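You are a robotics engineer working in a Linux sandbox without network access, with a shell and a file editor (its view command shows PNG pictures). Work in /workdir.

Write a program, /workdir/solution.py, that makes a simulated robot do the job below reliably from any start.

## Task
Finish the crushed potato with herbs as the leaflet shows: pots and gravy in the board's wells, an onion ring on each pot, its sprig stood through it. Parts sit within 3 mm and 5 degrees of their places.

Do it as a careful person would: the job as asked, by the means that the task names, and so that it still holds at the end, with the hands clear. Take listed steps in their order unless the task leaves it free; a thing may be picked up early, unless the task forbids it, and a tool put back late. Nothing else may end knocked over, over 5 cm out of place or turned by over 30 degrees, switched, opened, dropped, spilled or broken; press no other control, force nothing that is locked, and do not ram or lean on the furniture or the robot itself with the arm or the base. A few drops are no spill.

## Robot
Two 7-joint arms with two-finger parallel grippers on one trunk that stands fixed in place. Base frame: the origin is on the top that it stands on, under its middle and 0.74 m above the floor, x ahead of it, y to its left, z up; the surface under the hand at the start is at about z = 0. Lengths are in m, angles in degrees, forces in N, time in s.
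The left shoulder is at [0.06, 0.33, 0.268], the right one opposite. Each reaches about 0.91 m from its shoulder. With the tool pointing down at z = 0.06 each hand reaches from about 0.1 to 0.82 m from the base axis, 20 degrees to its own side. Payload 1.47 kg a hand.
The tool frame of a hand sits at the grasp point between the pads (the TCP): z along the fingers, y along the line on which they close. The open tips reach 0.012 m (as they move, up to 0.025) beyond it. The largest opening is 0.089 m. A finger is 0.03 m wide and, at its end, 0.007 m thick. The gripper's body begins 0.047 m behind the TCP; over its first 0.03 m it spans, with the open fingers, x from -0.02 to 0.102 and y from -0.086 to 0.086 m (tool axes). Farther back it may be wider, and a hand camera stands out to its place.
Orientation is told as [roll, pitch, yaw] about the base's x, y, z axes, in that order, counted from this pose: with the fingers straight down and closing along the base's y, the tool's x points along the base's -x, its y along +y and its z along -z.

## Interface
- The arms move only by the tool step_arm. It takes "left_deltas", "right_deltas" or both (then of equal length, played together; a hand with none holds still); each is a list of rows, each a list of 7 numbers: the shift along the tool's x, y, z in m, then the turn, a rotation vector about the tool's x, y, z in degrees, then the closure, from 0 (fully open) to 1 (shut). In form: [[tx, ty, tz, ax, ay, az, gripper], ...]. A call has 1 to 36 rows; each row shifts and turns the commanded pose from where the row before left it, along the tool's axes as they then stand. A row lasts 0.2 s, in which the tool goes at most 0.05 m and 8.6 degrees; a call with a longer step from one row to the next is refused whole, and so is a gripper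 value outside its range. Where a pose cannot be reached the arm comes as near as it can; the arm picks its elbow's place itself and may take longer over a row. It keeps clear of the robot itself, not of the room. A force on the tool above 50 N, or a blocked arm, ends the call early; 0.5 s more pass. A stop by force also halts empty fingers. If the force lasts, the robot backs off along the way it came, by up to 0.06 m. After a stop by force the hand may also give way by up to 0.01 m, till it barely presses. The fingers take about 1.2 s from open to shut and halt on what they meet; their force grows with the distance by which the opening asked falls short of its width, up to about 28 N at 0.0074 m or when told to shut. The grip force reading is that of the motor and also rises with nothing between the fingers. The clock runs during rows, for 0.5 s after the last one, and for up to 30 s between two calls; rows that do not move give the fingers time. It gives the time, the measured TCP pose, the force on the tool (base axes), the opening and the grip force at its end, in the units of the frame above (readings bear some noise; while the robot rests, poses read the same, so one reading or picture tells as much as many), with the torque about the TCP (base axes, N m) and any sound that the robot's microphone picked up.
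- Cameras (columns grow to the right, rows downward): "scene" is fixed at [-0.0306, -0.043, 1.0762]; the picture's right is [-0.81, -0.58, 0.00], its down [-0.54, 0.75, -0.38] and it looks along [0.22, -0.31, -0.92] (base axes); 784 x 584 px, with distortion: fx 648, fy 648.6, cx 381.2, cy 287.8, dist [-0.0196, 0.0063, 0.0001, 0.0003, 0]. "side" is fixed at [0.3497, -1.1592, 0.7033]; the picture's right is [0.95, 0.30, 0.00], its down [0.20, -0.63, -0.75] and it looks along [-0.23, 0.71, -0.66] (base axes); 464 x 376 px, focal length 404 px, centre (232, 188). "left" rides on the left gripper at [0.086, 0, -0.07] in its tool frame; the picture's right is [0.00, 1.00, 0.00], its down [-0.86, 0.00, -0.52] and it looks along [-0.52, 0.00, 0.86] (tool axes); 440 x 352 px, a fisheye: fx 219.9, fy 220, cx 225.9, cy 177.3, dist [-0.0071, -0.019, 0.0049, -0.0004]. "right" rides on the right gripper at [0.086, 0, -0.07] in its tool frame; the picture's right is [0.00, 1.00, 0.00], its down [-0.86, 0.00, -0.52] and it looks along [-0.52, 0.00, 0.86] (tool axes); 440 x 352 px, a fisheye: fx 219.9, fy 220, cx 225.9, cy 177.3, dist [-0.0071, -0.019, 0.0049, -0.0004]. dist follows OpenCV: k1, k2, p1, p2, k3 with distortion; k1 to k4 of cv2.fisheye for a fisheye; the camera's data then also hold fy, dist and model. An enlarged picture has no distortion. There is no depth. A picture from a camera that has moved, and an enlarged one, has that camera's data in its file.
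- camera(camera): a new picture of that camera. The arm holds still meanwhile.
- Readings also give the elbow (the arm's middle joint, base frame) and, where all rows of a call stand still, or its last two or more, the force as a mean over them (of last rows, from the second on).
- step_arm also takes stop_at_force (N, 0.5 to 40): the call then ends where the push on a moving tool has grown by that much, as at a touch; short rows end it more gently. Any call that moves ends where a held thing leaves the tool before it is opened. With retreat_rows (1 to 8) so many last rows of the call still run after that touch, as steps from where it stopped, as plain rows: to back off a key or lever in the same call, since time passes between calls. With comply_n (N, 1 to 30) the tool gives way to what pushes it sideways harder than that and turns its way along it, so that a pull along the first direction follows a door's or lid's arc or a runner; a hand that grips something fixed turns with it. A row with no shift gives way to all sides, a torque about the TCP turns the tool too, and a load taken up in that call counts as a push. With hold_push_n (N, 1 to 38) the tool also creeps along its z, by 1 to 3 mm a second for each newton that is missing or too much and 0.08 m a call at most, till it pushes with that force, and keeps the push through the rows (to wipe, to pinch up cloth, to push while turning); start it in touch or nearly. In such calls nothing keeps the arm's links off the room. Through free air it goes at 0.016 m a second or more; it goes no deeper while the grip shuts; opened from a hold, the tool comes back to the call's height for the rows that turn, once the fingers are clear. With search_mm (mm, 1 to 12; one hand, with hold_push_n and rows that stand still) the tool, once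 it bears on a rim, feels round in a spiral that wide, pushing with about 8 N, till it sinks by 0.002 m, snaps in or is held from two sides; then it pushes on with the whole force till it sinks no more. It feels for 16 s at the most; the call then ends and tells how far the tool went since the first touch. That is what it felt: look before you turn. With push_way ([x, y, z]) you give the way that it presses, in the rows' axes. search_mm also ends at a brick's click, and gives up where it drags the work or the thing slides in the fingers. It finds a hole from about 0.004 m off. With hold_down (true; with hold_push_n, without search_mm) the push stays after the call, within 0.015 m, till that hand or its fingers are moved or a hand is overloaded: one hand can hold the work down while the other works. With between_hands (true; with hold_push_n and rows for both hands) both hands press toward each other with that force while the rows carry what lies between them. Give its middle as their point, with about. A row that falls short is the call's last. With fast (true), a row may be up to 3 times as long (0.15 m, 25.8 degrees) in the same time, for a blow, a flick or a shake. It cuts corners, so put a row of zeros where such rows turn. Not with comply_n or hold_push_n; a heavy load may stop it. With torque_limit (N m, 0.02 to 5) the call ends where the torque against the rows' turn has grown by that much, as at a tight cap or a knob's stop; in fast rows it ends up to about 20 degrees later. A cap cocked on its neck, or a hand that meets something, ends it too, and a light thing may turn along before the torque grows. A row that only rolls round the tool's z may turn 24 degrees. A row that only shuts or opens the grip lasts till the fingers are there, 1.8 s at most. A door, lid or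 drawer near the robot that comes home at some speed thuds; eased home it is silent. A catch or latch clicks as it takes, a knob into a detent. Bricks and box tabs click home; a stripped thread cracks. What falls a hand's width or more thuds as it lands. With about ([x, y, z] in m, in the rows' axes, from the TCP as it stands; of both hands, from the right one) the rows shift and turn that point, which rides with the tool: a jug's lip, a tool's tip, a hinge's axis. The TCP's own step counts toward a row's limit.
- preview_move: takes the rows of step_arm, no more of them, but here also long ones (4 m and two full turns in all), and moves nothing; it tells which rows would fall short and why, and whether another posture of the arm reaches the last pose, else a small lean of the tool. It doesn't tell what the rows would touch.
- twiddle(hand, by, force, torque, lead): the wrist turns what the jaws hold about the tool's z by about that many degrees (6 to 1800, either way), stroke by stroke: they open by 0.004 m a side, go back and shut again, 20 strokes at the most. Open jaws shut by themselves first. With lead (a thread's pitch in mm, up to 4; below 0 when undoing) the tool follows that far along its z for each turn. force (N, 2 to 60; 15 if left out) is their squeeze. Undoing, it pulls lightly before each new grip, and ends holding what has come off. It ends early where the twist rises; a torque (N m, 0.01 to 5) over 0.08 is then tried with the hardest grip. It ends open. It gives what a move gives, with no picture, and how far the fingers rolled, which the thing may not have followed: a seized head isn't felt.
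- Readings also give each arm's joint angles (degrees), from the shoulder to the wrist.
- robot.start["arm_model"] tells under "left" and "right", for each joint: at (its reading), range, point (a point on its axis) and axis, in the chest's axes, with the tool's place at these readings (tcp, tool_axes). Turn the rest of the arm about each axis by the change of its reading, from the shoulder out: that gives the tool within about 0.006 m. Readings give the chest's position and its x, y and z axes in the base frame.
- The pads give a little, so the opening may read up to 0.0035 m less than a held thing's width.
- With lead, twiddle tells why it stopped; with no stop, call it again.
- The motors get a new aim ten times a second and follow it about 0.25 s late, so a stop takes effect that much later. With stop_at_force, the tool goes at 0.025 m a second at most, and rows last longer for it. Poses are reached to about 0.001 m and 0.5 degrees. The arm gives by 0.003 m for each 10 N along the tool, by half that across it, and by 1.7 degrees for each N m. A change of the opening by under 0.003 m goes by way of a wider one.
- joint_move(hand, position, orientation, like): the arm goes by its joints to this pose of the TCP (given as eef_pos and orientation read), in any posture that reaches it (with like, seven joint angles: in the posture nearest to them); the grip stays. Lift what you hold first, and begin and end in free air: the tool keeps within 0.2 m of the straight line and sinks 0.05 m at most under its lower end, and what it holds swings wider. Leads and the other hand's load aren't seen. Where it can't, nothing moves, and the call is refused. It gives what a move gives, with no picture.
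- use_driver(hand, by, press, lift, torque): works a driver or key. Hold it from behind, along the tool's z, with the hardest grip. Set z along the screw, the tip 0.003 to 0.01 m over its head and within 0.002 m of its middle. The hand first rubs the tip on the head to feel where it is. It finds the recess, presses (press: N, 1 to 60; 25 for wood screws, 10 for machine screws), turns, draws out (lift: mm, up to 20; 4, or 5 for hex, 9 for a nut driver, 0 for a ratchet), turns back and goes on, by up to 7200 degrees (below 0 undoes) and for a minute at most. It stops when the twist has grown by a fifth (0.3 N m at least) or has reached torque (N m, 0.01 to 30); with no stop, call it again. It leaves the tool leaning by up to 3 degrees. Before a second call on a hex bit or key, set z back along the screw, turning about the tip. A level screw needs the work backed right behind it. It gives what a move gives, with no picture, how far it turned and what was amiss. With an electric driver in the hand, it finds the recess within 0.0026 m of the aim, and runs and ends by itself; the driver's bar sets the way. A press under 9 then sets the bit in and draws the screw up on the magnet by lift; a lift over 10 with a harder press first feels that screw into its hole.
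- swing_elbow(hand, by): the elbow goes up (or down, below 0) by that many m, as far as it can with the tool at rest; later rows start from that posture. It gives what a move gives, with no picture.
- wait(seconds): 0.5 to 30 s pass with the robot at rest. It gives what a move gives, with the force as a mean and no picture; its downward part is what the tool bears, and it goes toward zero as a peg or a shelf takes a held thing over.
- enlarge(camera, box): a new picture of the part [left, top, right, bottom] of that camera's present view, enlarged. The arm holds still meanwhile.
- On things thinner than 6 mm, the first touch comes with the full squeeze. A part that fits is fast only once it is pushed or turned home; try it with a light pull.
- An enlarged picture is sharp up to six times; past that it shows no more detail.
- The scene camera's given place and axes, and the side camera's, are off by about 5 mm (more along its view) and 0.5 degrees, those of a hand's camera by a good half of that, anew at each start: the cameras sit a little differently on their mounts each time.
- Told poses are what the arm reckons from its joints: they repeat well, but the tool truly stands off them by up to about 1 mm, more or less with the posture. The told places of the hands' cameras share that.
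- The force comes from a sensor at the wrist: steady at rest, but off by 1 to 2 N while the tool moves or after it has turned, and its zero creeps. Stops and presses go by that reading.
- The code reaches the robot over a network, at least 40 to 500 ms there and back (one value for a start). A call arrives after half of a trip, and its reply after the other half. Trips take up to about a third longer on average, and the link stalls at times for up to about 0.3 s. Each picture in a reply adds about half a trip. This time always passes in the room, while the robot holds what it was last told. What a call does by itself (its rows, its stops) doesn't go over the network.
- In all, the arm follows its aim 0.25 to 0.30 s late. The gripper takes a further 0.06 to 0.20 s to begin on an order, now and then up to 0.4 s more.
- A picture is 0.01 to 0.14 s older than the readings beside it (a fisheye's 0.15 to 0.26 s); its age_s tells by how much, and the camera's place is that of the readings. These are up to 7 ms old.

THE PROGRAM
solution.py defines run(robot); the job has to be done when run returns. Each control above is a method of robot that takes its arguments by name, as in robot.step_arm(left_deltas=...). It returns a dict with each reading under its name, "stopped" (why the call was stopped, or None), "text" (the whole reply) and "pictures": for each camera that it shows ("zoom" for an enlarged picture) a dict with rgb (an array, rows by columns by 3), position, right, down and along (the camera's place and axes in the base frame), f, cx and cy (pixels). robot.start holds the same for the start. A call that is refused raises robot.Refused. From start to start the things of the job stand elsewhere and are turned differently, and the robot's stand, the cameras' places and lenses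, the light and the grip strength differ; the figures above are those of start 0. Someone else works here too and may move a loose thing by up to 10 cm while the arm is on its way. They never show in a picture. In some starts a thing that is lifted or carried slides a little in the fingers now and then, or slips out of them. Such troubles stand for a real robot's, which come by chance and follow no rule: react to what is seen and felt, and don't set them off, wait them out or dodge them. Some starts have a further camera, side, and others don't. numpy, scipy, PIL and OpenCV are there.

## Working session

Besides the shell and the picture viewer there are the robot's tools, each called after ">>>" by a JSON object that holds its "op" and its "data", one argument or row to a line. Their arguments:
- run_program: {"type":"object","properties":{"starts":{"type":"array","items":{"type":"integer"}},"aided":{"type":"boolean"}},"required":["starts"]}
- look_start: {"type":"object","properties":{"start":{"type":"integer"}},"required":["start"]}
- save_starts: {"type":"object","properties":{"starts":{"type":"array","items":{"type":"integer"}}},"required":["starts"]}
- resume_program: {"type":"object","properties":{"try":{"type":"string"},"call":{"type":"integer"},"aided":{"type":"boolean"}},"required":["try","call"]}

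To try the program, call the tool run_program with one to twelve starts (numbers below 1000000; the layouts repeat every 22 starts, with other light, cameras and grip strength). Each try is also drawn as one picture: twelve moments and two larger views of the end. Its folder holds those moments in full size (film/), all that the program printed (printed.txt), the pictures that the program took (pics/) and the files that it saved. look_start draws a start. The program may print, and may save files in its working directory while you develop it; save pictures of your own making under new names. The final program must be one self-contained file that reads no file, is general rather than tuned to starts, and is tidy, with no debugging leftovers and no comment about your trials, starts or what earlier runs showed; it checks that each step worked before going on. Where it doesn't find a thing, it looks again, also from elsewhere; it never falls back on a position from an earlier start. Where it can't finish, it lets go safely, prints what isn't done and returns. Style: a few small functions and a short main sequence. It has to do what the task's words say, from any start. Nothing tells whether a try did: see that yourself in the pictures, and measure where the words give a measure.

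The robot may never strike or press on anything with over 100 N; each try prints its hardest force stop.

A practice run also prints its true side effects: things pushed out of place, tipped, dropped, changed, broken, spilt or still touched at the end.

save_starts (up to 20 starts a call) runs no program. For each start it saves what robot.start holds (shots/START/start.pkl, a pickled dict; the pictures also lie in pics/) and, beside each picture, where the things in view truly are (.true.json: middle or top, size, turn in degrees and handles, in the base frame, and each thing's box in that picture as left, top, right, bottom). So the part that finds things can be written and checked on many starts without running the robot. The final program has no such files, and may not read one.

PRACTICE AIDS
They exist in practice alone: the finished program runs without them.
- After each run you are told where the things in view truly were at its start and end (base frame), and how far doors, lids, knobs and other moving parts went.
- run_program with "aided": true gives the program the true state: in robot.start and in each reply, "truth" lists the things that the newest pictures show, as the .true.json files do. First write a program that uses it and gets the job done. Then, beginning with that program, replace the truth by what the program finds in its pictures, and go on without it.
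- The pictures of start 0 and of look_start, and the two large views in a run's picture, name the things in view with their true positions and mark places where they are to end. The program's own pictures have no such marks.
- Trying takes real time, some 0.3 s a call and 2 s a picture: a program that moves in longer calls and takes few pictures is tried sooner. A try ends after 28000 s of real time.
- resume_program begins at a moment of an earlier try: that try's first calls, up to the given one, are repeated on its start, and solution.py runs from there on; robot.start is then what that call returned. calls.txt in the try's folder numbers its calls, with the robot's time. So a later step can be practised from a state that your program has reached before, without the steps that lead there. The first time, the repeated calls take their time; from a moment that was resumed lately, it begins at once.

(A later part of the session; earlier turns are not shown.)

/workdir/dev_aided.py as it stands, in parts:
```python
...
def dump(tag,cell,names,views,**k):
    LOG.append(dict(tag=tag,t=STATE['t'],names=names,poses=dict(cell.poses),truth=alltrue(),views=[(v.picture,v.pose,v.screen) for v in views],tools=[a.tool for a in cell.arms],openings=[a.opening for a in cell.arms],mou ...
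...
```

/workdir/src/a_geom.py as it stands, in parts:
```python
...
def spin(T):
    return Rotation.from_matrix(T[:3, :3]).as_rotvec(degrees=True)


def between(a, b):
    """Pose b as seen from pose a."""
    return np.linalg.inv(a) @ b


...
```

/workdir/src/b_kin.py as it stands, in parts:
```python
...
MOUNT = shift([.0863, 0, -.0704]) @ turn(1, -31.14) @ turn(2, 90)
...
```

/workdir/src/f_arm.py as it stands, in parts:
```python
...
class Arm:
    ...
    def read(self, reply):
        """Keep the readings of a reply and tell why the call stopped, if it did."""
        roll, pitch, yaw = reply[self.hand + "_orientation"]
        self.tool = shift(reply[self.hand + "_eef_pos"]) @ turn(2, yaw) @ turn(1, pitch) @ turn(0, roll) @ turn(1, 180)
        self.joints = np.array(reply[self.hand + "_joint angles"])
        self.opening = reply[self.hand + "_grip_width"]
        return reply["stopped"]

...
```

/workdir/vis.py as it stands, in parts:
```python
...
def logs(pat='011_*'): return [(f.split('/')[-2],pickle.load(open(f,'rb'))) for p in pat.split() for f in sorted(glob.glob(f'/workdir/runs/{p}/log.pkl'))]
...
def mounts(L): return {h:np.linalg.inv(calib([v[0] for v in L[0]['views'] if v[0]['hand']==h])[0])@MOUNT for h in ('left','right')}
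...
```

```bash
cd /workdir && cat src/c_things.py src/d_view.py src/e_fit.py
```

```text
# ---------------------------------------------------------------- the things of the job

@dataclass(eq=False)
class Kind:
    """A sort of thing. Its origin is the middle of its foot, its z points up when it stands."""
    body: np.ndarray          # balls that fill it
    edges: list = ()          # its outline, see edge()
    width: float = 0          # between the pads
    hold: float = 0           # height at which it is held
    below: float = 0          # how far the fingers may reach under that point
    keyed: bool = False       # its turn about z matters
    rough: float = .0002      # how far its outline strays from the model


def edge(points, out, radius=0, facing=(-.71, .71)):
    """Points along a corner that looks toward out, rounded with the radius about them.

    It shows where the cosine between out and the way to the eye lies within facing:
    by default, where it is part of the silhouette.
    """
    return np.c_[points, unit(np.gradient(points, axis=0)), unit(out + 0 * points),
                 np.tile([radius, *facing], (len(points), 1))]


def hoop(points, outward, upward, *rest):
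    return edge(points, outward * unit(points - points.mean(0)) + upward * Z, *rest)


def tube(radius, low, high, n):
    return np.vstack([edge(lattice([0], [0], np.linspace(low, high, n)), out, radius) for out in (X, Y, -X, -Y)])


def lip(radius):
    points = circle(radius, .059, 90)
    return points + unit(points * [1, 1, 0]) * .0035 * np.exp(-((bearing(points)[:, None] + 90) / 18) ** 2)


def block(length, width, height, r=.008, holes=()):
    x, y = (np.linspace(r - s / 2, s / 2 - r, int(s / .012)) for s in (length, width))
    corners = np.array([[1, 1, 2], [-1, 1, 2], [-1, -1, 2], [1, -1, 2]]) * [length, width, height] / 2
    sides = [(np.linspace(a, b, 20), unit((a + b) * [1, 1, 0])) for a, b in zip(corners, np.roll(corners, 1, 0))]
    edges = [edge(p, out + Z, *SHARP) for p, out in sides] + [edge(p - height * Z, out - Z) for p, out in sides]
    return Kind(balls(lattice(x, y, [height - r]), r),
                edges + [hoop(circle(radius, height, 48) + at * X, -1, 1, *SHARP) for at, radius in holes], keyed=True)


def drum(radius, heights, r):
    return balls(np.vstack([circle(radius - r, z, 10) for z in heights]), r)


def sprig(length, stalk, thickness, width):
    body = np.r_[balls(lattice([0], [0], np.arange(.003, stalk, .006)), .003),
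                 balls(lattice([0], [0], np.linspace(stalk + .012, length - .012, 4)), width / 2)]
    r = thickness / 2
    return Kind(body, [tube(r, .002, stalk - .003, 36), hoop(circle(r - .001, .001, 24), 1, -1, .001)],
                width, stalk + .017, .012, rough=.0001)


SHARP = 0, (-.7, 1)
WELLS = (-.125, -.035, .055, .14)
BOARD = block(.36, .12, .03, holes=zip(WELLS, (.0295, .0295, .0295, .0238)))
STAND, SLATE = block(.17, .05, .028), block(.2, .075, .005)
LEAFLET = Kind(apply(turn(0, 60), balls(lattice(np.linspace(-.21, .21, 18), np.linspace(0, .3, 13), [-.01]), .02)))
POT = Kind(drum(.028, [.01, .023, .036], .009),
           [hoop(circle(.0268, .0438), 1, 1, .0012), hoop(circle(.0268, .0438), -1, 1, .0012),
            hoop(circle(.0254, .0425), -1, 1, 0, (.8, 1)), hoop(circle(.025, .001, 36), 1, -1, .001),
            tube(.0275, .02, .04, 8)], .055, .031, .013)
POURER = Kind(drum(.023, [.01, .03, .05], .009),
              [hoop(lip(.0175), -1, 1, *SHARP), hoop(lip(.0195), 1, 1, *SHARP),
               hoop(circle(.0205, .001, 36), 1, -1, .001), tube(.022, .014, .034, 8)], .044, .031, .013, keyed=True)
RING = Kind(drum(.018, [.006], .006),
            [hoop(circle(.015, .009), 1, 1, .003), hoop(circle(.013, .009), -1, 1, .003),
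             hoop(circle(.015, .003), 1, -1, .003), hoop(circle(.013, .003, 36), -1, -1, .003, (-.45, .2))],
            .036, .006, .0048, rough=.0006)
PARSLEY, BASIL, ROSEMARY = SPRIGS = (sprig(.082, .048, .004, .034), sprig(.086, .048, .004, .033),
                                     sprig(.103, .06, .004, .023))
FINGERS = Kind(None, [edge(np.linspace(a, b, n) * [1, side, 1], Z, 0, (-1, 1)) for side in (1, -1) for a, b, n in [
    ([.015, .047, .012], [.015, .0505, .012], 10), ([.013, .0458, .012], [-.013, .0458, .012], 20),
    ([-.015, .0458, .01], [-.015, .0458, -.018], 20), ([.015, .0525, .01], [.015, .0525, 0], 10)]])

# Each part's step in the leaflet, its kind, what it goes on, and its place there.
PARTS = {"red pot": (2, POT, "board", [WELLS[0], 0, .018]),
         "black pot": (2, POT, "board", [WELLS[1], 0, .018]),
         "blue pot": (2, POT, "board", [WELLS[2], 0, .018]),
         "gravy": (3, POURER, "board", [WELLS[3], 0, .018]),
         "first ring": (4, RING, "red pot", [0, 0, .045]),
         "second ring": (4, RING, "black pot", [0, 0, .045]),
         "third ring": (4, RING, "blue pot", [0, 0, .045]),
         "basil": (5, BASIL, "black pot", [0, 0, .02]),
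         "parsley": (5, PARSLEY, "red pot", [0, 0, .02]),
         "rosemary": (5, ROSEMARY, "blue pot", [0, 0, .02])}
STEP, KINDS, BASE, SEAT = (dict(zip(PARTS, column)) for column in zip(*PARTS.values()))
RINGS = [name for name in PARTS if KINDS[name] is RING]
KINDS.update(board=BOARD, stand=STAND, slate=SLATE, leaflet=LEAFLET)

# ---------------------------------------------------------------- pictures

class View:
    """A picture, the camera's pose, and balls for whatever may stand in the line of sight."""

    def __init__(self, picture, pose):
        self.picture, self.pose, self.eye, self.screen = picture, pose, pose[:3, 3], TRUNK
        self.slip, self.slack = np.zeros(2), .0007  # its known shift in pixels, and the doubt left in metres

    def project(self, points):
        p, d = self.picture, (points - self.eye) @ self.pose[:3, :3]
        if p.get("model") == "fisheye":
            angle = np.minimum(np.arctan2(norm(d[..., :2], axis=-1, keepdims=True), d[..., 2:]), 1.6)
            flat = unit(d[..., :2]) * angle * np.polyval([*p["dist"][::-1], 1], angle ** 2)
        else:
            flat = d[..., :2] / np.maximum(d[..., 2:], 1e-3)
        return flat * [p["f"], p.get("fy", p["f"])] + [p["cx"], p["cy"]] + self.slip

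    def shows(self, points):
        size = np.array(self.picture["rgb"].shape[1::-1])
        inside = (abs(self.project(points) - size / 2) < size / 2 - 5).all(1)
        return inside & (unit(points - self.eye) @ self.pose[:3, 2] > .52) & ~hidden(self.eye, points, self.screen)

    @cached_property
    def slopes(self):
        """For twelve directions, how fast the colour changes and how much that is like an edge (0 to 1)."""
        tone = np.log(cv2.GaussianBlur(self.picture["rgb"].astype("f4"), (0, 0), 1) + 20)
        tone += 1.5 * (tone - tone.mean(2, keepdims=True))
        dy, dx = np.gradient(tone, axis=(0, 1))
        slope = np.array([norm(x * dx + y * dy, axis=2) for x, y, _ in circle(1, 0, 24)[:12].tolist()])
        return slope, slope / (slope + np.roll(slope, 6, 0) + 2 * np.median(slope) + .003)


def hidden(eye, points, screen):
    """Which points have one of the balls between them and the eye."""
    to_ball = screen[:, :3] - eye
    along = unit(points - eye) @ to_ball.T
    miss = (to_ball ** 2).sum(1) - along ** 2
    return ((miss < screen[:, 3] ** 2) & (along > .04) & (along < norm(points - eye, axis=1)[:, None] - .004)).any(1)


# ---------------------------------------------------------------- measuring

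SEEN = .5  # share of its outline that must show for a thing to count as seen


def outline(edges, eye):
    """The points of these edges that show from the eye, and their tangents."""
    points, tangent, out, radius, low, high = np.split(np.vstack(edges), [3, 6, 9, 10, 11], 1)
    across = unit(np.cross(tangent, eye - points))
    facing = (np.cross(across, tangent) * out).sum(1, keepdims=True)
    points = points + radius * across * np.sign((across * out).sum(1, keepdims=True))
    return np.stack([points, points + .0005 * tangent])[:, ((facing >= low) & (facing <= high))[:, 0]]


def trace(view, pose, line):
    """An outline's pixels, their normals, and the nearest of the twelve directions."""
    pixels, ahead = view.project(apply(pose, line))
    normals = unit(ahead - pixels)[:, ::-1] * [1, -1]
    return pixels, normals, np.rint(bearing(normals) / 15).astype(int) % 12


def slide_search(view, poses, line, pivot, span):
    """For each pose, the best score of its outline when slid over the picture, and that slide."""
    step = int(span / 11) + 1
    slides = lattice(*[np.arange(-11, 12) * step] * 2).astype(int)
    maps = np.array([cv2.dilate(m, np.ones((step + 1 | 1,) * 2)) for m in view.slopes[1]])
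    maps = np.pad(maps, [(0, 0), (1, 1), (1, 1)])
    home = view.project(apply(poses[0], pivot))
    for pose in poses:
        pixels, _, way = trace(view, pose, line[:, ::1 + len(line[0]) // 120])
        back = home - view.project(apply(pose, pivot))
        u, v = np.clip(np.rint(pixels + back + 1).astype(int) + slides[:, None], 0, np.array(maps.shape[:0:-1]) - 1).T
        scores = maps[way[:, None], v, u].mean(0) - .1 * (norm(slides, axis=1) / span) ** 2
        yield scores.max(), *(back + slides[scores.argmax()])


def nearest_edges(view, pose, line, span):
    """How many pixels along its normal each point of an outline has to go to an edge, and how clear that is."""
    pixels, normals, way = trace(view, pose, line)
    steps = np.arange(-int(2 * span) - 2, int(2 * span) + 3)
    u, v = (pixels + steps[:, None, None] * normals).T
    slope, clear = (map_coordinates(m, [way[:, None] + 0 * u, v, u], order=1) for m in view.slopes)
    before, here, after = slope[:, :-2], slope[:, 1:-1], slope[:, 2:]
    clear = clear[:, 1:-1] * (here > before) * (here >= after)
    exact = steps[1:-1] + (after - before) / np.maximum(4 * here - 2 * before - 2 * after, 1e-6)
    best = np.arange(len(u)), (clear ** 2 / (1 + (steps[1:-1] / span) ** 2)).argmax(1)
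    return exact[best], clear[best]


def fit(views, kind, pose, frame, doubt):
    """The pose at which a thing's outline lies on the views' edges, and the share of it that does.

    doubt tells how far the thing may be off along and about the axes of the frame.
    Each view may be shifted by its slack, and keeps that shift if the fit is good.
    """
    def moved(x):
        return frame @ shift(x[:3] * doubt[:3]) @ twist(x[3:6] * doubt[3:]) @ between(frame, pose)

    def visible(view, T):
        line = outline(kind.edges, apply(np.linalg.inv(T), view.eye))
        return line[:, view.shows(apply(T, line[0]))]

    views = [view for view in views if len(visible(view, pose)[0]) > 15]
    if not views:
        return pose, 0
    lines, slips = [visible(view, pose) for view in views], np.array([view.slip for view in views])
    scales = np.array([view.picture["f"] / ((frame[:3, 3] - view.eye) @ view.pose[:3, 2]) for view in views])
    slacks = np.array([[view.slack] for view in views]) * scales[:, None]

    tries = np.r_[np.zeros((1, 6)), np.random.default_rng(0).normal(size=(120, 6))]
    found = np.array([list(slide_search(view, list(map(moved, tries)), line, between(pose, frame)[:3, 3],
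                                        2.5 * (max(doubt[:3]) + view.slack) * scale))
                      for view, line, scale in zip(views, lines, scales)])
    best = (found[..., 0].mean(0) - .004 * (tries ** 2).sum(1)).argmax()
    x = np.r_[tries[best], (found[:, best, 1:] / slacks).ravel()]

    for span in (5, 4, 3, 2, 2, 1.5, 1.5, 1.5):
        A, b, hits = [np.eye(len(x))], [-x], []
        for i, view in enumerate(views):
            view.slip = slips[i] + x[6 + 2 * i:8 + 2 * i] * slacks[i]
            line, noise = visible(view, moved(x)), np.hypot(.5, kind.rough * scales[i])
            pixels, normals, _ = trace(view, moved(x), line)
            miss, clear = nearest_edges(view, moved(x), line, span * noise)
            J = np.zeros((len(miss), len(x)))
            J[:, 6 + 2 * i:8 + 2 * i] = normals * slacks[i]
            for k, dx in enumerate(np.eye(6) * 1e-3):
                J[:, k] = ((view.project(apply(moved(x[:6] + dx), line[0])) - pixels) * normals).sum(1) * 1e3
            weight = .5 * clear / np.hypot(noise, 2 * miss ** 2 / (span * noise) / span)
            A.append(J * weight[:, None])
            b.append(miss * weight)
            hits.extend((abs(miss) < 1.5 * noise) & (clear > .5))
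        x = x + np.linalg.lstsq(np.vstack(A), np.concatenate(b), rcond=None)[0]

    share = sum(hits) / max(len(hits), 20) * (abs(x).max() < 4.5)
    for view, slip in zip(views, slips):
        view.slip, view.slack = (view.slip, .0002) if share > SEEN else (slip, view.slack)
    return moved(x), share
```

```bash
cd /workdir && cat src/f_arm.py src/g_plan.py
```

```text
# ---------------------------------------------------------------- one arm

class Arm:
    def __init__(self, robot, hand):
        self.robot, self.hand, self.side = robot, hand, 1 if hand == "left" else -1
        self.closure, self.load, self.mount, self.shunned = 0., None, MOUNT, []
        self.read(robot.start)
        self.offset = (self.tool @ MOUNT)[:3, 3] - robot.camera(camera=hand)["pictures"][hand]["position"]

    def read(self, reply):
        """Keep the readings of a reply and tell why the call stopped, if it did."""
        roll, pitch, yaw = reply[self.hand + "_orientation"]
        self.tool = shift(reply[self.hand + "_eef_pos"]) @ turn(2, yaw) @ turn(1, pitch) @ turn(0, roll) @ turn(1, 180)
        self.joints = np.array(reply[self.hand + "_joint angles"])
        self.opening = reply[self.hand + "_grip_width"]
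        return reply["stopped"]

    def play(self, rows, **options):
        for i in range(0, len(rows), 36):
            deltas = [[*map(float, row), self.closure] for row in rows[i:i + 36]]
            stopped = self.read(self.robot.step_arm(**{self.hand + "_deltas": deltas}, **options))
            if stopped:
                return stopped

    def glide(self, goal, touch=None):
        """Go in a straight line; with touch (N), slowly and only until something is met."""
        step = between(self.tool, goal)
        n = int(max(norm(step[:3, 3]) / (.003 if touch else .02), norm(spin(step)) / 5)) + 1
        rows = [np.r_[step[:3, 3] @ twist(spin(step) * i / n)[:3, :3], spin(step)] / n for i in range(n)]
        return self.play(rows, **({"stop_at_force": touch} if touch else {}))

    def rise(self, height):
        self.glide(shift(height * Z) @ self.tool)

    def grip(self, opening):
        self.closure = float(1 - opening / OPEN)
        self.play(np.zeros((2, 6)))

    def swing(self, joints):
        goal = forward(self.side, joints)[0]
        angles = Rotation.from_matrix((goal @ turn(1, 180))[:3, :3]).as_euler("xyz", degrees=True)
        try:
            return self.read(self.robot.joint_move(hand=self.hand, position=goal[:3, 3].tolist(),
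                                                   orientation=angles.tolist(), like=joints.tolist()))
        except self.robot.Refused as why:
            return str(why)

    def shape(self, joints=None, opening=None):
        """The tool's pose and balls round the fingers, the hand, its load and the links, in this order."""
        tool, links = forward(self.side, self.joints if joints is None else joints)
        hand = hand_balls(self.opening if opening is None else opening)
        return tool, np.r_[apply(tool, hand if self.load is None else np.r_[hand, self.load]), links]

    def view(self, points=None):
        """A picture from the hand's camera, enlarged round the points if any are given."""
        picture = self.robot.start["pictures"][self.hand]
        if points is None:
            picture = self.robot.camera(camera=self.hand)["pictures"][self.hand]
        else:
            size = np.array(picture["rgb"].shape[1::-1])
            pixels = View(picture, self.tool @ self.mount).project(points)
            corners = np.clip(pixels.min(0) - 18, 0, size - 30), np.clip(pixels.max(0) + 18, 30, size)
            picture = self.robot.enlarge(camera=self.hand, box=np.ravel(corners).astype(int).tolist())["pictures"]["zoom"]
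        told = shift(picture["position"] + self.offset)
        told[:3, :3] = np.c_[picture["right"], picture["down"], picture["along"]]
        return View(picture, told @ between(MOUNT, self.mount))


# ---------------------------------------------------------------- planning

HOVER, SLACK, AWKWARD = .07, .016, 5.5
FINGER_BALLS, LINK_BALLS = 18, 12


class Cell:
    """The two arms, and the pose of every thing as last seen."""

    def __init__(self, robot):
        self.robot, self.arms, self.poses = robot, [Arm(robot, "left"), Arm(robot, "right")], {}

    def other(self, arm):
        return self.arms[arm is self.arms[0]]

    def place(self, name):
        return self.poses[BASE[name]] @ shift(SEAT[name])

    def bodies(self, *but):
        return np.vstack([TRUNK, KEEP_OUT] + [apply(T, KINDS[n].body) for n, T in self.poses.items() if n not in but])

    def obstacles(self, arm, *but, parked=False):
        """The things, the other arm with the berth it needs, and whatever may stand beside the job."""
        other = np.r_[self.other(arm).shape(PARKED if parked else None)[1], TRUNK[TRUNK[:, 1] * arm.side < -.1]]
        ys = [T[1, 3] for T in self.poses.values()] or [-1, 1]
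        beyond = np.r_[min(ys) - np.arange(.36, 1, .12), max(ys) + np.arange(.36, 1, .12)]
        return np.r_[self.bodies(*but), other[other[:, 2] > .04] + [0, 0, 0, .035],
                     balls(lattice(np.arange(0, .7, .12), beyond, [.1]), .14)]


def clearance(shape, obstacles):
    """Room between an arm's balls and the obstacles, the table, the wall and its own upper arm."""
    hand, upper, fore = np.split(shape, [-LINK_BALLS, 3 - LINK_BALLS])
    moving = np.r_[hand, fore]
    return min(gap(moving, obstacles), gap(hand, upper),
               (moving[:, 2] - moving[:, 3]).min(), WALL_X - (moving[:, 0] + moving[:, 3]).max())


def crowding(arm, joints, opening, obstacles, room):
    """What it costs to come this near to the obstacles; the fingertips may come nearer than the rest."""
    fingers, rest = np.split(arm.shape(joints, opening)[1], [FINGER_BALLS])
    near, far = gap(fingers, obstacles), clearance(rest, obstacles)
    if near < room - .004 or far < room or (fingers[:, 2] < fingers[:, 3]).any():
        return np.inf
    return 200 * max(0, .005 - near) + 2500 * max(0, .03 - far) ** 2


def reach(arm, tool, opening, obstacles, room=.005):
    """The cost and joint angles of the easiest posture that is clear at this tool pose."""
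    q = postures(arm.side, tool)
    for joints in q[np.argsort(strain(q))[:2]]:
        cost = strain(joints) + crowding(arm, joints, opening, obstacles, room)
        if cost < np.inf:
            return cost + 2 * sum(abs(joints - failed).max() < 25 for failed in arm.shunned), joints
    return np.inf, None


def reach_down(arm, tool, opening, obstacles):
    """The cost of coming straight down to this tool pose, and the posture from which to begin."""
    cost, low = reach(arm, tool, opening, obstacles)
    q = postures(arm.side, shift(HOVER * Z) @ tool) if cost < np.inf else []
    if not len(q):
        return np.inf, None
    extra = (norm(q - low, axis=1) / 70) ** 2 + strain(q) / 4 + ((180 - lean(tool)) / 50) ** 2
    high = q[extra.argmin()]
    return cost + extra.min() + crowding(arm, high, opening, obstacles, .005) / 2, high


def waypoints(arm, a, b):
    """Postures round the way from a to b: with the tool higher or aside, or the joints out of step."""
    first, last = arm.shape(a)[0], arm.shape(b)[0]
    for share, lift in lattice([0, .3, .7, 1], [0, .04, .11, .22]):
        tool = shift(share * (last - first)[:3, 3] + lift * Z) @ first @ twist(share * spin(between(first, last)))
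        out = (tool[:3, 3] - shoulder(arm.side)) * [1, 1, 0]
        for aside in (0 * X, .2 * unit(out) - .6 * out, .1 * X, -.1 * X, .1 * Y, -.1 * Y):
            options = postures(arm.side, shift(aside) @ tool)
            if len(options):
                yield options[(norm(options - a - share * (b - a), axis=1) + 30 * strain(options)).argmin()]
    for shares in np.random.default_rng(0).random((80, 8)):
        yield np.maximum(a + shares[:7] * (b - a) - [0, 60 * shares[7], 0, 0, 0, 0, 0], LOWEST + 10)


def route(arm, goal, obstacles, level):
    """Postures that lead clear of everything to the goal; with level, without tipping the load further."""
    nodes = np.array([arm.joints, goal, PARKED, *waypoints(arm, arm.joints, goal)])
    tools, shapes = zip(*map(arm.shape, nodes))
    room = np.array([clearance(shape, obstacles) - .003 for shape in shapes[:2]])

    def clear(q):
        tool, shape = arm.shape(q)
        return (clearance(shape, obstacles) > min(.02, *(room + abs(q - nodes[:2]).max(1) / 2500))
                and tool[2, :3] @ tools[0][2, :3] >= np.cos(np.radians(level)))

    usable, heights = np.array([clear(q) for q in nodes]), np.array(tools)[:, 2, 3]
    costs = (25 + cdist(nodes, nodes) + 400 * np.maximum.outer(heights, heights)) * np.outer(usable, usable)
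    for _ in range(400):
        toward_goal = shortest_path(costs, indices=1, return_predecessors=True)[1]
        path = [0]
        while toward_goal[path[-1]] >= 0:
            i, j = path[-1], toward_goal[path[-1]]
            if not all(map(clear, np.linspace(nodes[i], nodes[j], int(norm(nodes[i] - nodes[j]) / 3) + 2))):
                costs[i, j] = costs[j, i] = 0
                break
            path.append(j)
        if path[-1] == 1:
            return nodes[path[1:]]
    raise Setback(f"no clear way for the {arm.hand} arm")


def legs(arm, a, b):
    """Stops between two postures, so close that the tool goes nearly straight and a load tips little."""
    track = np.array([forward(arm.side, q)[0][:3] for q in np.linspace(a, b, 9)])
    bulge = abs(track - np.linspace(track[0], track[-1], 9))[..., 3]
    gentle = arm.closure < 1 or (track[:, 2, :3] @ track[0, 2, :3]).min() > np.cos(np.radians(20))
    if gentle and (bulge < [.08, .08, .025]).all() and abs(a - b)[:6].max() < 80:
        return [b]
    return legs(arm, a, (a + b) / 2) + legs(arm, (a + b) / 2, b)


def travel(cell, arm, goal, *but, level=180):
    if abs(goal - arm.joints).max() < 3:
        return
    arm.shunned.append(goal)
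    for stop in route(arm, goal, cell.obstacles(arm, *but), level):
        for joints in legs(arm, arm.joints, stop):
            stopped = arm.swing(joints)
            if stopped:
                raise Setback(stopped)
    arm.shunned.pop()


def park(cell, arm):
    if norm(arm.tool[:3, 3] - arm.shape(PARKED)[0][:3, 3]) > .02:
        travel(cell, arm, PARKED)


def grasps(kind, pose):
    """Tool poses in the part's frame that hold it as it lies, each with a penalty."""
    options = lattice(np.arange(0, 360, 15), np.arange(-40, 41, 10), [0, 1] if kind is RING else [0])
    if lean(pose) > 35:
        options = lattice(bearing(pose[2]) + np.array([0, 180, -15, 15, 165, 195]), np.arange(-150, 151, 7.5), [0, 1])
    for roll, tilt, scant in options:
        grasp = shift(kind.hold * Z) @ attitude(roll, tilt)
        up = (pose @ grasp)[2]
        pitch = np.degrees(np.arctan2(up[0], -up[2]))
        inward, below = .015 * max(0, 1 - abs(pitch) / 40), kind.below
        if scant:
            inward, below = (inward + .008, below) if kind is RING else (inward, below / 2)
        if abs(pitch) < (35 if scant and kind is RING else 62):
            low_side = -1 if pitch > 0 else 1
            corner = np.array([.015 * low_side, 0, fingertip(kind.width)])
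            contact = corner + apply(turn(1, -pitch), [-low_side * inward, 0, -below])
            yield 1.5 * scant + 6 * abs(up[1]) + (kind is RING) * (pitch / 22) ** 2, grasp @ shift(-contact)


@dataclass
class Move:
    """How to bring a part to a pose: the arm, its grasp, and the postures above both ends."""
    cost: float = np.inf
    arm: Arm = None
    grasp: np.ndarray = None
    pick: np.ndarray = None
    place: np.ndarray = None
    goal: np.ndarray = None
    final: bool = True


def pickups(cell, name, pose, limit=np.inf):
    """The ways to take the part up from this pose, cheapest first."""
    kind, moves = KINDS[name], []
    options = sorted(grasps(kind, pose), key=lambda option: option[0])
    for arm in cell.arms:
        obstacles = cell.obstacles(arm, name, kind is RING and BASE[name], parked=True)
        for penalty, grasp in options:
            if penalty < limit:
                cost, joints = reach_down(arm, pose @ grasp, kind.width + SLACK, obstacles)
                moves.append(Move(cost + penalty, arm, grasp, joints))
    return sorted(moves, key=lambda move: move.cost)


def plan(cell, name, moves, goal):
    """The cheapest of these pickups together with a way to put the part down at the goal."""
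    kind, best, known = KINDS[name], Move(), {}
    free = not kind.keyed and lean(goal) < 35
    obstacles = {arm: cell.obstacles(arm, name, kind is RING and BASE[name], parked=True) for arm in cell.arms}
    for move in moves:
        if move.cost >= best.cost:
            break
        key = move.arm, *move.grasp[2 if free else slice(3), :3].round(3).ravel()
        if key not in known:
            known[key] = min((reach_down(move.arm, goal @ yaw @ move.grasp, kind.width + SLACK, obstacles[move.arm])
                              for yaw in turn(2, np.arange(0, 360 if free else 1, 15))), key=lambda end: end[0])
        if move.cost + known[key][0] < best.cost:
            best = replace(move, cost=move.cost + known[key][0], place=known[key][1], goal=goal)
    return best


def stopover(cell, name, moves):
    """A move to a free spot on the table from which the part's place is easy to reach, at the cost of both."""
    kind, pose, bodies = KINDS[name], cell.poses[name], cell.bodies(name)
    spots = lattice(np.arange(.14, .5, .03), cell.poses["leaflet"][1, 3] + np.arange(-.36, .4, .03), [.03])
    spots = spots[apply(np.linalg.inv(cell.poses["leaflet"]), spots)[:, 1] < 0]
    room = (cdist(spots, bodies[:, :3]) - bodies[:, 3]).min(1)
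    rests = [turn(2, bearing(cell.place(name)[:, 0]))]
    if kind in SPRIGS:
        rests = (shift(kind.width / 2 * Z) @ turn(2, np.arange(0, 360, 60)) @ turn(1, 90)
                 @ turn(2, 180 - bearing(pose[2])) @ shift(-kind.hold * Z))
    best = Move()
    for _ in range(5):
        spot = spots[np.argmax(np.minimum(room, .1) - .08 * norm(spots - pose[:3, 3], axis=1) - (room < .05))]
        room[norm(spots - spot, axis=1) < .15] = -1
        for rest in shift(spot * [1, 1, 0]) @ np.array(rests):
            move = plan(cell, name, moves[:40], rest) if gap(apply(rest, kind.body), bodies) > .02 else Move()
            if move.cost + 2 < best.cost:
                move.cost += 1 + plan(cell, name, pickups(cell, name, rest, limit=1), cell.place(name)).cost
                best = min(best, move, key=lambda option: option.cost)
    return replace(best, final=False)


def choose_move(cell, name, direct=False):
    moves = pickups(cell, name, cell.poses[name])
    move = plan(cell, name, moves, cell.place(name))
    if move.cost > AWKWARD and not direct:
        move = min(move, stopover(cell, name, moves), key=lambda option: option.cost)
    return move


def viewpoint(cell, arm, point, dislike, but):
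    """A clear posture from which the camera sees the point; dislike rates the direction to the camera."""
    aims = [(0, -.12, .19), (0, -.12, .27), (-.7, -.15, .23), (.7, -.15, .23), (0, -.5, .23),
            (-.7, -.15, .34), (.7, -.15, .34), (0, -.5, .34)]
    options = []
    for heading, tilt in lattice(np.arange(0, 360, 20), [-40, -20, 0, 20, 45]):
        for right, down, distance in aims:
            lens = attitude(heading, tilt) @ MOUNT
            sight = lens[:3, :3] @ unit(np.array([right, down, 1]))
            tool = shift(point - distance * sight - lens[:3, 3]) @ attitude(heading, tilt)
            options.append((dislike(-sight) + 12 * distance, tool))
    obstacles, screen = cell.obstacles(arm), cell.obstacles(arm, *but)
    least, best = np.inf, None
    for penalty, tool in sorted(options, key=lambda o: o[0]):
        if penalty > least:
            break
        cost, joints = reach(arm, tool, arm.opening, obstacles, room=.025)
        if cost < np.inf:
            cost += penalty + abs(joints - arm.joints)[:6].max() / 100
            cost += 10 * hidden((tool @ MOUNT)[:3, 3], point + circle(.012, 0, 8), screen).mean()
            if cost < least:
                least, best = cost, joints
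    if best is None:
        raise Setback("no place to look from")
    return best
```

```bash
cd /workdir && cat src/h_look.py src/i_job.py devtruth.py dev_aided.py
```

```text
# ---------------------------------------------------------------- looking

def snap(cell, arm, *names, round_seat=None):
    """An enlarged view of these things, or of a part's seat, from where the arm stands."""
    bodies = [apply(cell.poses[n], KINDS[n].body) for n in names]
    if round_seat:
        bodies.append(apply(cell.place(round_seat), [[0, 0, .012, .04]]))
    bodies = np.vstack(bodies)
    view = arm.view(np.vstack([bodies[:, :3] + bodies[:, 3:] * d for d in np.r_[np.eye(3), -np.eye(3)]]))
    view.screen = np.vstack([apply(a.tool, hand_balls(a.opening)[:-4]) for a in cell.arms])
    return view


def go_to_see(cell, arm, name, slant, before=None):
    """Bring the camera to a slant above a thing, and well to the side of an earlier view."""
    kind, pose = KINDS[name], cell.poses[name]
    point = apply(pose, (.035 if kind in SPRIGS else kind.hold) * Z)

    def dislike(direction):
        cost = ((np.degrees(np.arccos(direction[2])) - slant) / 12) ** 2
        if before:
            a, b = (unit(np.cross(pose[:3, 2], d)) for d in (direction, before.eye - point))
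            cost += 5 * (a @ b) ** 4
        return cost

    travel(cell, arm, viewpoint(cell, arm, point, dislike, [name, BASE[name], *RINGS]))


def two_views(cell, arm, name, round_seat=None, before=None):
    slant = 52 if KINDS[name] in SPRIGS and lean(cell.poses[name]) < 35 else 26
    views = [before]
    for _ in range(2):
        go_to_see(cell, arm, name, slant, views[-1])
        views.append(snap(cell, arm, name, round_seat=round_seat))
    return views[1:]


def overview(cell, offset):
    """Wide views of the whole top, each arm going over its own half."""
    views = []
    for arm in cell.arms:
        park(cell, cell.other(arm))
        arm.grip(OPEN)
        for x, y, heading in [(.22, .66, 60), (.34, .45, 0), (.34, .2, 0), (.25, .04, -45)]:
            tool = shift([x + offset, arm.side * (y + offset), .3]) @ attitude(arm.side * heading, 10)
            q = postures(arm.side, tool)
            travel(cell, arm, q[strain(q).argmin()])
            views.append((arm, arm.view()))
            views[-1][1].screen = np.r_[TRUNK, arm.shape()[1], cell.other(arm).shape()[1]]
    return views


# ---------------------------------------------------------------- handling

def holds(arm, kind):
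    return arm.closure == 1 and abs(arm.opening - kind.width) < .007


def pick(cell, name, move):
    arm, kind = move.arm, KINDS[name]
    park(cell, cell.other(arm))
    arm.grip(kind.width + SLACK)
    travel(cell, arm, move.pick)
    recheck(cell, name, [snap(cell, arm, name)])
    tool = cell.poses[name] @ move.grasp
    arm.glide(shift(.85 * HOVER * Z) @ tool)
    if arm.glide(tool, touch=3.5):
        if arm.tool[2, 3] > tool[2, 3] + .003:
            raise Setback("the fingers met something on the way down")
        arm.rise(.002)
    recheck(cell, name, [snap(cell, arm, name)])
    arm.grip(0)
    if holds(arm, kind):
        arm.load = apply(np.linalg.inv(move.grasp), kind.body)
        arm.rise(HOVER)
    if not holds(arm, kind):
        raise Setback("it is not in the fingers")


def carry(cell, name, move, posture):
    arm, kind = move.arm, KINDS[name]
    park(cell, cell.other(arm))
    travel(cell, arm, posture, name, level=180 if kind in SPRIGS else 12 + lean(cell.poses[name]))
    if not holds(arm, kind):
        raise Setback("it slipped out of the fingers")
    cell.poses[name] = arm.tool @ np.linalg.inv(move.grasp)


def lower(cell, arm, name, goal):
    """Let the held part down to the goal till it touches; tell whether it went all the way."""
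    kind, pose = KINDS[name], cell.poses[name]
    if not kind.keyed:
        goal = shift(goal[:3, 3] - pose[:3, 3]) @ pointed(pose, goal[:3, 2])
    grasp = between(pose, arm.tool)
    for height in (.055, .042) if kind in SPRIGS else (.03, .018):
        arm.glide(shift(height * Z) @ goal @ grasp)
    arm.glide(shift(-.005 * Z) @ goal @ grasp, touch=3.5)
    if not holds(arm, kind):
        raise Setback("it slipped out of the fingers")
    cell.poses[name] = arm.tool @ np.linalg.inv(grasp)
    return cell.poses[name][2, 3] < goal[2, 3] + .005


def lean_on_rim(arm, tip):
    """Rest a stem against the side of its hole, so that it cannot topple across it when let go."""
    tool, way = shift(.0015 * Z - tip) @ arm.tool, unit(arm.tool[:3, 1] * [1, 1, 0])
    arm.glide(shift(tip - .002 * way) @ tool)
    arm.glide(shift(tip + .0013 * way) @ twist(2 * np.cross(Z, way)) @ tool)


def put(cell, name, move):
    arm = move.arm
    for _ in range(3):
        carry(cell, name, move, move.place)
        if move.final:
            sight_in_hand(cell, arm, name)
        if lower(cell, arm, name, cell.place(name) if move.final else move.goal):
            break
        arm.glide(arm.shape(move.place)[0])
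    else:
        raise Setback("it does not go down into its place")
    if move.final and KINDS[name] in SPRIGS:
        lean_on_rim(arm, cell.poses[name][:3, 3])
    release(arm)


def release(arm):
    arm.grip(min(OPEN, arm.opening + SLACK))
    arm.load = None
    arm.rise(HOVER)


def next_move(cell, names):
    """The first of these parts that is easy to place, or else the least awkward."""
    moves = {}
    for name in names:
        moves[name] = choose_move(cell, name, direct=True)
        if moves[name].cost < AWKWARD:
            break
    return min(moves.items(), key=lambda item: item[1].cost)


TN={'tasting board':'board','herb stand':'stand','garnish slate':'slate','leaflet':'leaflet','red potato pot':'red pot','black potato pot':'black pot','blue potato pot':'blue pot','gravy pourer':'gravy','parsley sprig':'parsley','purple basil sprig':'basil','rosemary sprig':'rosemary','onion ring':'ring'}
def true_pose(t):
    T=shift(t['centre'])@turn(2,t['yaw'])
    n=TN[t['name']]
    if n=='leaflet': return T@shift([0,-.095,-.133])
    if t['tilt']>60: T=T@turn(0,t['tilt'])
    return T@shift([0,0,-t['size'][2]/2])
def true_poses(ts):
    out={};rings=['first ring','second ring','third ring']
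    for t in ts:
        if t['name'] in TN:
            n=TN[t['name']]
            if n=='leaflet' and (abs(t['centre'][1])>.5): continue
            out[rings.pop(0) if n=='ring' else n]=true_pose(t)
    return out
import pickle,traceback
np.set_printoptions(precision=4,suppress=True,linewidth=200)
LOG=[];TRUE={};STATE={}
class Spy:
    def __init__(s,r): s.r=r;s.start=r.start;s.Refused=r.Refused;s.note(r.start)
    def note(s,r):
        if 'clock' in r: STATE['t']=r['clock']
        for n in {t['name'] for t in r.get('truth',[])}:
            new=[t for t in r['truth'] if t['name']==n]
            if n=='onion ring' and len(new)<3: new+= sorted(TRUE.get(n,[]),key=lambda o:-min(norm(np.subtract(o['centre'],t['centre'])) for t in new))[:3-len(new)]
            TRUE[n]=new
    def __getattr__(s,k):
        def f(**kw):
            try: r=getattr(s.r,k)(**kw)
            except s.Refused as e: print('REFUSED',k,e,{a:np.round(b,3) if a!='hand' and a!='camera' else b for a,b in kw.items()}); raise
            s.note(r)
            if k=='joint_move':
                d=abs(np.array(r[kw['hand']+'_joint angles'])-kw['like']).max()
                if d>15: print('  posture differs',np.round(kw['like']),np.round(r[kw['hand']+'_joint angles']))
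            if r['stopped'] and 'as was asked' not in r['stopped']: print('  STOP',r['clock'],r['stopped'])
            for a in r:
                if 'sound' in a or 'heard' in a: print('  SOUND',r['clock'],r[a])
            return r
        return f
def alltrue(): return [t for v in TRUE.values() for t in v]
def truly(cell,name):
    key='ring' if 'ring' in name else name
    return min((t for t in alltrue() if TN.get(t['name'])==key),key=lambda t:norm(t['centre']-cell.poses[name][:3,3]))
def dump(tag,cell,names,views,**k):
    LOG.append(dict(tag=tag,t=STATE['t'],names=names,poses=dict(cell.poses),truth=alltrue(),views=[(v.picture,v.pose,v.screen) for v in views],tools=[a.tool for a in cell.arms],openings=[a.opening for a in cell.arms],mounts=[a.mount for a in cell.arms],**k))
def from_truth(cell,name):
    t=truly(cell,name)
    if t['tilt']>60 and t['tilt']<120 or KINDS[name].keyed: cell.poses[name]=true_pose(t)
    else:
        T=cell.poses[name].copy();T[:3,3]=t['centre']-T[:3,2]*t['size'][2]/2;cell.poses[name]=T
def recheck(cell,name,views):
    dump('recheck',cell,[name],views);old=cell.poses[name];from_truth(cell,name)
    if norm(old[:3,3]-cell.poses[name][:3,3])>.005: raise Setback('moved')
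def sight_in_hand(cell,arm,name):
    base=BASE[name]
    views=[snap(cell,arm,name),snap(cell,arm,round_seat=name)]
    if KINDS[name] in SPRIGS:
        try: views+=two_views(cell,cell.other(arm),name,name,views[0])
        except Setback as e: print('  no watcher',e)
    dump('hand',cell,[name,base],views,hand=arm.hand);old=cell.poses[name];from_truth(cell,name);from_truth(cell,base)
    print('  in hand',np.round(1e3*(cell.poses[name][:3,3]-old[:3,3])@arm.tool[:3,:3],1),truly(cell,name)['tilt'],arm.opening)
_view=Arm.view
def _v(self,points=None):
    v=_view(self,points);v.picture['hand']=self.hand;v.picture['tool']=self.tool;v.picture['opening']=self.opening;return v
Arm.view=_v
def main(robot):
    cell=Cell(robot)
    for arm in cell.arms: arm.rise(max(0,.35-arm.tool[2,3]))
    views=overview(cell,0);dump('survey',cell,[],[v for a,v in views])
    cell.poses=true_poses(alltrue())
    todo=list(PARTS);fails=[]
    while todo:
        name,move=next_move(cell,[n for n in todo if STEP[n]==STEP[todo[0]]]);kind=KINDS[name]
        arm=move.arm or cell.arms[int(cell.poses[name][1,3]<0)]
        try:
            from_truth(cell,name);park(cell,cell.other(arm))
            dump('inspect',cell,[name],two_views(cell,arm,name));from_truth(cell,name)
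            move=choose_move(cell,name)
            if move.cost==np.inf: raise Setback('no way')
            arm=move.arm
            print(STATE['t'],name,move.arm.hand,round(move.cost,1),'direct' if move.final else 'stopover',round(180-lean(move.grasp)))
            pick(cell,name,move)
            put(cell,name,move)
            if move.final:
                park(cell,cell.other(arm))
                dump('verify',cell,[name,BASE[name]],two_views(cell,arm,name,name))
                from_truth(cell,name);from_truth(cell,BASE[name]);print('  off',np.round(1e3*(cell.poses[name][:3,3]-cell.place(name)[:3,3]),1),truly(cell,name)['tilt']);todo.remove(name)
        except Setback as e:
            print('  setback',STATE['t'],name,e,arm.opening)
            release(arm)
            dump('resurvey',cell,[name],[v for a,v in overview(cell,0)]);print('   ',truly(cell,name))
            fails.append(name)
            if fails.count(name)>2: todo.remove(name)
def run(robot):
    try: main(Spy(robot))
    except Exception: print(traceback.format_exc())
    pickle.dump(LOG,open('log.pkl','wb'));print(' '*2100)
```

```bash
cd /workdir && cat common.py offline.py vis.py ed.py dry.py
```

```text
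import pickle,json,glob,numpy as np,cv2
def load(n): return pickle.load(open(f'/workdir/shots/{n}/start.pkl','rb'))
def truth(n):
    out=[]
    for f in glob.glob(f'/workdir/shots/{n}/pics/*.true.json'):
        for t in json.load(open(f))['things']:
            if not any(o['name']==t['name'] and o['centre']==t['centre'] for o in out): out.append(t)
    return sorted(out,key=lambda t:t['name'])
def save(name,rgb): cv2.imwrite(name,np.ascontiguousarray(rgb[...,::-1]))
def grid(ims,nc):
    h=max(i.shape[0] for i in ims);w=max(i.shape[1] for i in ims)
    nr=(len(ims)+nc-1)//nc
    o=np.zeros((nr*h,nc*w,3),np.uint8)
    for k,i in enumerate(ims): o[k//nc*h:k//nc*h+i.shape[0],k%nc*w:k%nc*w+i.shape[1]]=i
    return o
def project(p,X):
    d=np.asarray(X,float)-p['position']; x=d@p['right'];y=d@p['down'];z=d@p['along']
    k=p.get('dist'); m=p.get('model')
    if m=='fisheye':
        r=np.hypot(x,y)+1e-12; t=np.arctan2(r,z); t2=t*t
        s=t*(1+t2*(k[0]+t2*(k[1]+t2*(k[2]+t2*k[3]))))/r; a=x*s;b=y*s
    else:
        a=x/z;b=y/z
        if m:
            r2=a*a+b*b; s=1+r2*(k[0]+r2*(k[1]+r2*k[4]))
            a,b=a*s+2*k[2]*a*b+k[3]*(r2+2*a*a), b*s+k[2]*(r2+2*b*b)+2*k[3]*a*b
    return np.stack([a*p['f']+p['cx'],b*p.get('fy',p['f'])+p['cy']],-1)
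def sample(p,X,i=cv2.INTER_CUBIC):
    uv=project(p,X).astype('f4'); return cv2.remap(p['rgb'],uv[...,0],uv[...,1],i)
from common import *
import time,sys
np.set_printoptions(precision=3,suppress=True,linewidth=170)
exec(''.join(open(f).read() for f in sorted(glob.glob('/workdir/src/*.py')))+open('/workdir/devtruth.py').read())
class Fake:
    def __init__(s,n): s.start=load(n)
    def camera(s,camera): return s.start
def fake_cell(n):
    c=Cell(Fake(n)); c.poses=true_poses(truth(n))
    if n+22<40:
        for k,v in true_poses(truth(n+22)).items(): c.poses.setdefault(k,v)
    return c
exec(open('/workdir/offline.py').read())
import os
def logs(pat='011_*'): return [(f.split('/')[-2],pickle.load(open(f,'rb'))) for p in pat.split() for f in sorted(glob.glob(f'/workdir/runs/{p}/log.pkl'))]
def calib(pics):
    vs=[View(p,MOUNT) for p in pics]
    for v in vs: v.screen=np.array([[9,9,9,.01]]);v.slack=1e-5
    T,q=fit(vs,FINGERS,np.eye(4),np.eye(4),np.array([.003,.003,.003,.3,.3,.3]))
    return T,q,vs
def mounts(L): return {h:np.linalg.inv(calib([v[0] for v in L[0]['views'] if v[0]['hand']==h])[0])@MOUNT for h in ('left','right')}
def views_of(l,M):
    out=[]
    for p,pose,screen in l['views']:
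        v=View(p,pose@between(l['mounts'][p['hand']=='right'],M[p['hand']]));v.screen=screen;out.append(v)
    return out
def overlay(v,items,k=1,gamma=1):
    im=cv2.resize((255*(v.picture['rgb']/255.)**gamma).astype('u1'),None,fx=k,fy=k,interpolation=cv2.INTER_CUBIC)
    for kind,T,col in items:
        line=outline(kind.edges,apply(np.linalg.inv(T),v.eye));P=apply(T,line[0]);P=P[v.shows(P)]
        for u in v.project(P): cv2.circle(im,tuple(np.rint(((u+.5)*k-.5)*8).astype(int).tolist()),6,col,-1,cv2.LINE_AA,3)
    return im
def truly(l,name):
    key='ring' if 'ring' in name else name
    return min((t for t in l['truth'] if TN.get(t['name'])==key),key=lambda t:norm(t['centre']-l['poses'][name][:3,3]))
def middle(T,t): return apply(T,[0,0,t['size'][2]/2])
def sub(f,a,b):
    f='/workdir/'+(f if '.' in f else __import__('glob').glob(f'src/{f}_*.py')[0])
    s=open(f).read(); assert s.count(a)==1,(f,a,s.count(a)); open(f,'w').write(s.replace(a,b))
def span(f,a,b,new):
    f='/workdir/'+(f if '.' in f else __import__('glob').glob(f'src/{f}_*.py')[0])
    s=open(f).read(); i=s.index(a); j=s.index(b,i) if b else len(s); open(f,'w').write(s[:i]+new+s[j:])
exec(open("offline.py").read())
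N=[0]
def swing(s,q): s.joints=q;s.tool=forward(s.side,q)[0];N[0]+=1
def glide(s,goal,touch=None):
    q=postures(s.side,goal)
    if len(q): s.joints=q[norm(q-s.joints,axis=1).argmin()]
    s.tool=goal
def grip(s,o): s.closure=1-o/OPEN;s.opening=o or W[0]
Arm.swing,Arm.glide,Arm.grip=swing,glide,grip
Arm.view=lambda s,p=None:View({},s.tool@MOUNT)
W=[0]
def recheck(*a): pass
def sight_in_hand(cell,arm,name):
    if KINDS[name] in SPRIGS:
        try: two_views(cell,cell.other(arm),name,name,arm.view())
        except Setback as e: out.append('NOWATCH '+str(e))
_route=route
def route(arm,goal,ob,level):
    try: return _route(arm,goal,ob,level)
    except Setback:
        for q in (arm.joints,goal):
            t,s=arm.shape(q);D=cdist(s[:,:3],ob[:,:3])-ob[:,3]-s[:,3:];D[-12:-9]=9;i,j=np.unravel_index(D.argmin(),D.shape)
            print('   ',q.round(),t[:3,3],t[2,:3],round(clearance(s,ob),4),i,len(s),ob[j],D.min().round(4),level,arm.opening)
        raise
for n in map(int,sys.argv[1:]):
    c=fake_cell(n);t=time.time();out=[];N[0]=0
    P=c.poses;c.poses={}
    for arm in c.arms: arm.rise(max(0,.35-arm.tool[2,3]))
    overview(c,0);c.poses=P
    todo=list(PARTS)
    for p in PARTS:
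        if p not in P: out.append('missing '+p);P[p]=shift([.3,0,-1])
    while todo:
        name,move=next_move(c,[p for p in todo if STEP[p]==STEP[todo[0]]]);W[0]=KINDS[name].width
        arm=move.arm or c.arms[int(c.poses[name][1,3]<0)]
        try:
            park(c,c.other(arm));two_views(c,arm,name)
            if move.cost>AWKWARD: move=choose_move(c,name)
            if move.cost==np.inf: raise Setback('no plan')
            pick(c,name,move);put(c,name,move)
            if move.cost>5 or not move.final: out.append(f'{name} {move.cost:.1f} {move.final}')
            if not move.final: c.poses[name]=move.goal;continue
            c.poses[name]=c.place(name);park(c,c.other(move.arm));two_views(c,move.arm,name)
        except Setback as e:
            out.append(f'FAIL {name} {e}');c.poses[name]=c.place(name)
            for a in c.arms: a.load=None;a.swing(PARKED)
        todo.remove(name)
    print(n,out,N,round(time.time()-t),flush=True)
```

```bash
cd /workdir && ps aux | grep dry | head -3; cat > t.py <<'E'
exec(open('vis.py').read())
import collections
LL=logs('011_* 009_*')
MM={}
for n,L in LL:
    MM[n]=mounts(L)
    print(n,collections.Counter(l['tag'] for l in L),[ (h,np.round(1e3*between(MOUNT,m)[:3,3],1),spin(between(MOUNT,m)).round(2)) for h,m in MM[n].items()])
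pickle.dump(MM,open('mounts.pkl','wb'))
E
OMP_NUM_THREADS=1 python t.py
```

```text
agent     2873  0.0  0.0   4320  2644 ?        S    05:07   0:00 grep dry
011_start10 Counter({'recheck': 19, 'inspect': 14, 'hand': 8, 'verify': 8, 'resurvey': 7, 'survey': 1}) [('left', array([ 0.9, -4.2, -5.9]), array([-0.02,  0.1 , -0.02])), ('right', array([ 0.4, -2.5, -4.4]), array([-0.02, -0.06, -0.1 ]))]
011_start13 Counter({'recheck': 25, 'inspect': 13, 'hand': 10, 'verify': 9, 'resurvey': 4, 'survey': 1}) [('left', array([ 0.7, -4. , -0.9]), array([-0.04,  0.05, -0.06])), ('right', array([ 2. , -3.4, -0.2]), array([0.02, 0.05, 0.16]))]
011_start7 Counter({'recheck': 22, 'inspect': 12, 'hand': 10, 'verify': 10, 'resurvey': 2, 'survey': 1}) [('left', array([-0.1,  0.5, -0.9]), array([ 0.15,  0.01, -0.02])), ('right', array([-1.3,  0.1,  9.4]), array([-0.05,  0.11,  0.07]))]
011_start9 Counter({'recheck': 28, 'inspect': 14, 'hand': 12, 'verify': 9, 'resurvey': 4, 'survey': 1}) [('left', array([ 0.6, -0. ,  3.8]), array([-0.15, -0.06, -0.17])), ('right', array([-1.1, -3.3,  1.9]), array([0.01, 0.09, 0.06]))]
009_start2 Counter({'recheck': 26, 'inspect': 17, 'hand': 8, 'verify': 8, 'survey': 1}) [('left', array([2.3, 1.9, 4.9]), array([-0.  , -0.05,  0.08])), ('right', array([ 1.2, -3.1,  3.9]), array([-0.09,  0.08,  0.05]))]
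009_start5 Counter({'recheck': 37, 'inspect': 19, 'hand': 7, 'verify': 7, 'survey': 1}) [('left', array([ 0.7, -2.1,  3.2]), array([-0.08,  0.05,  0.03])), ('right', array([-0.5, -2.6, -2.2]), array([ 0.06,  0.05, -0.03]))]
```

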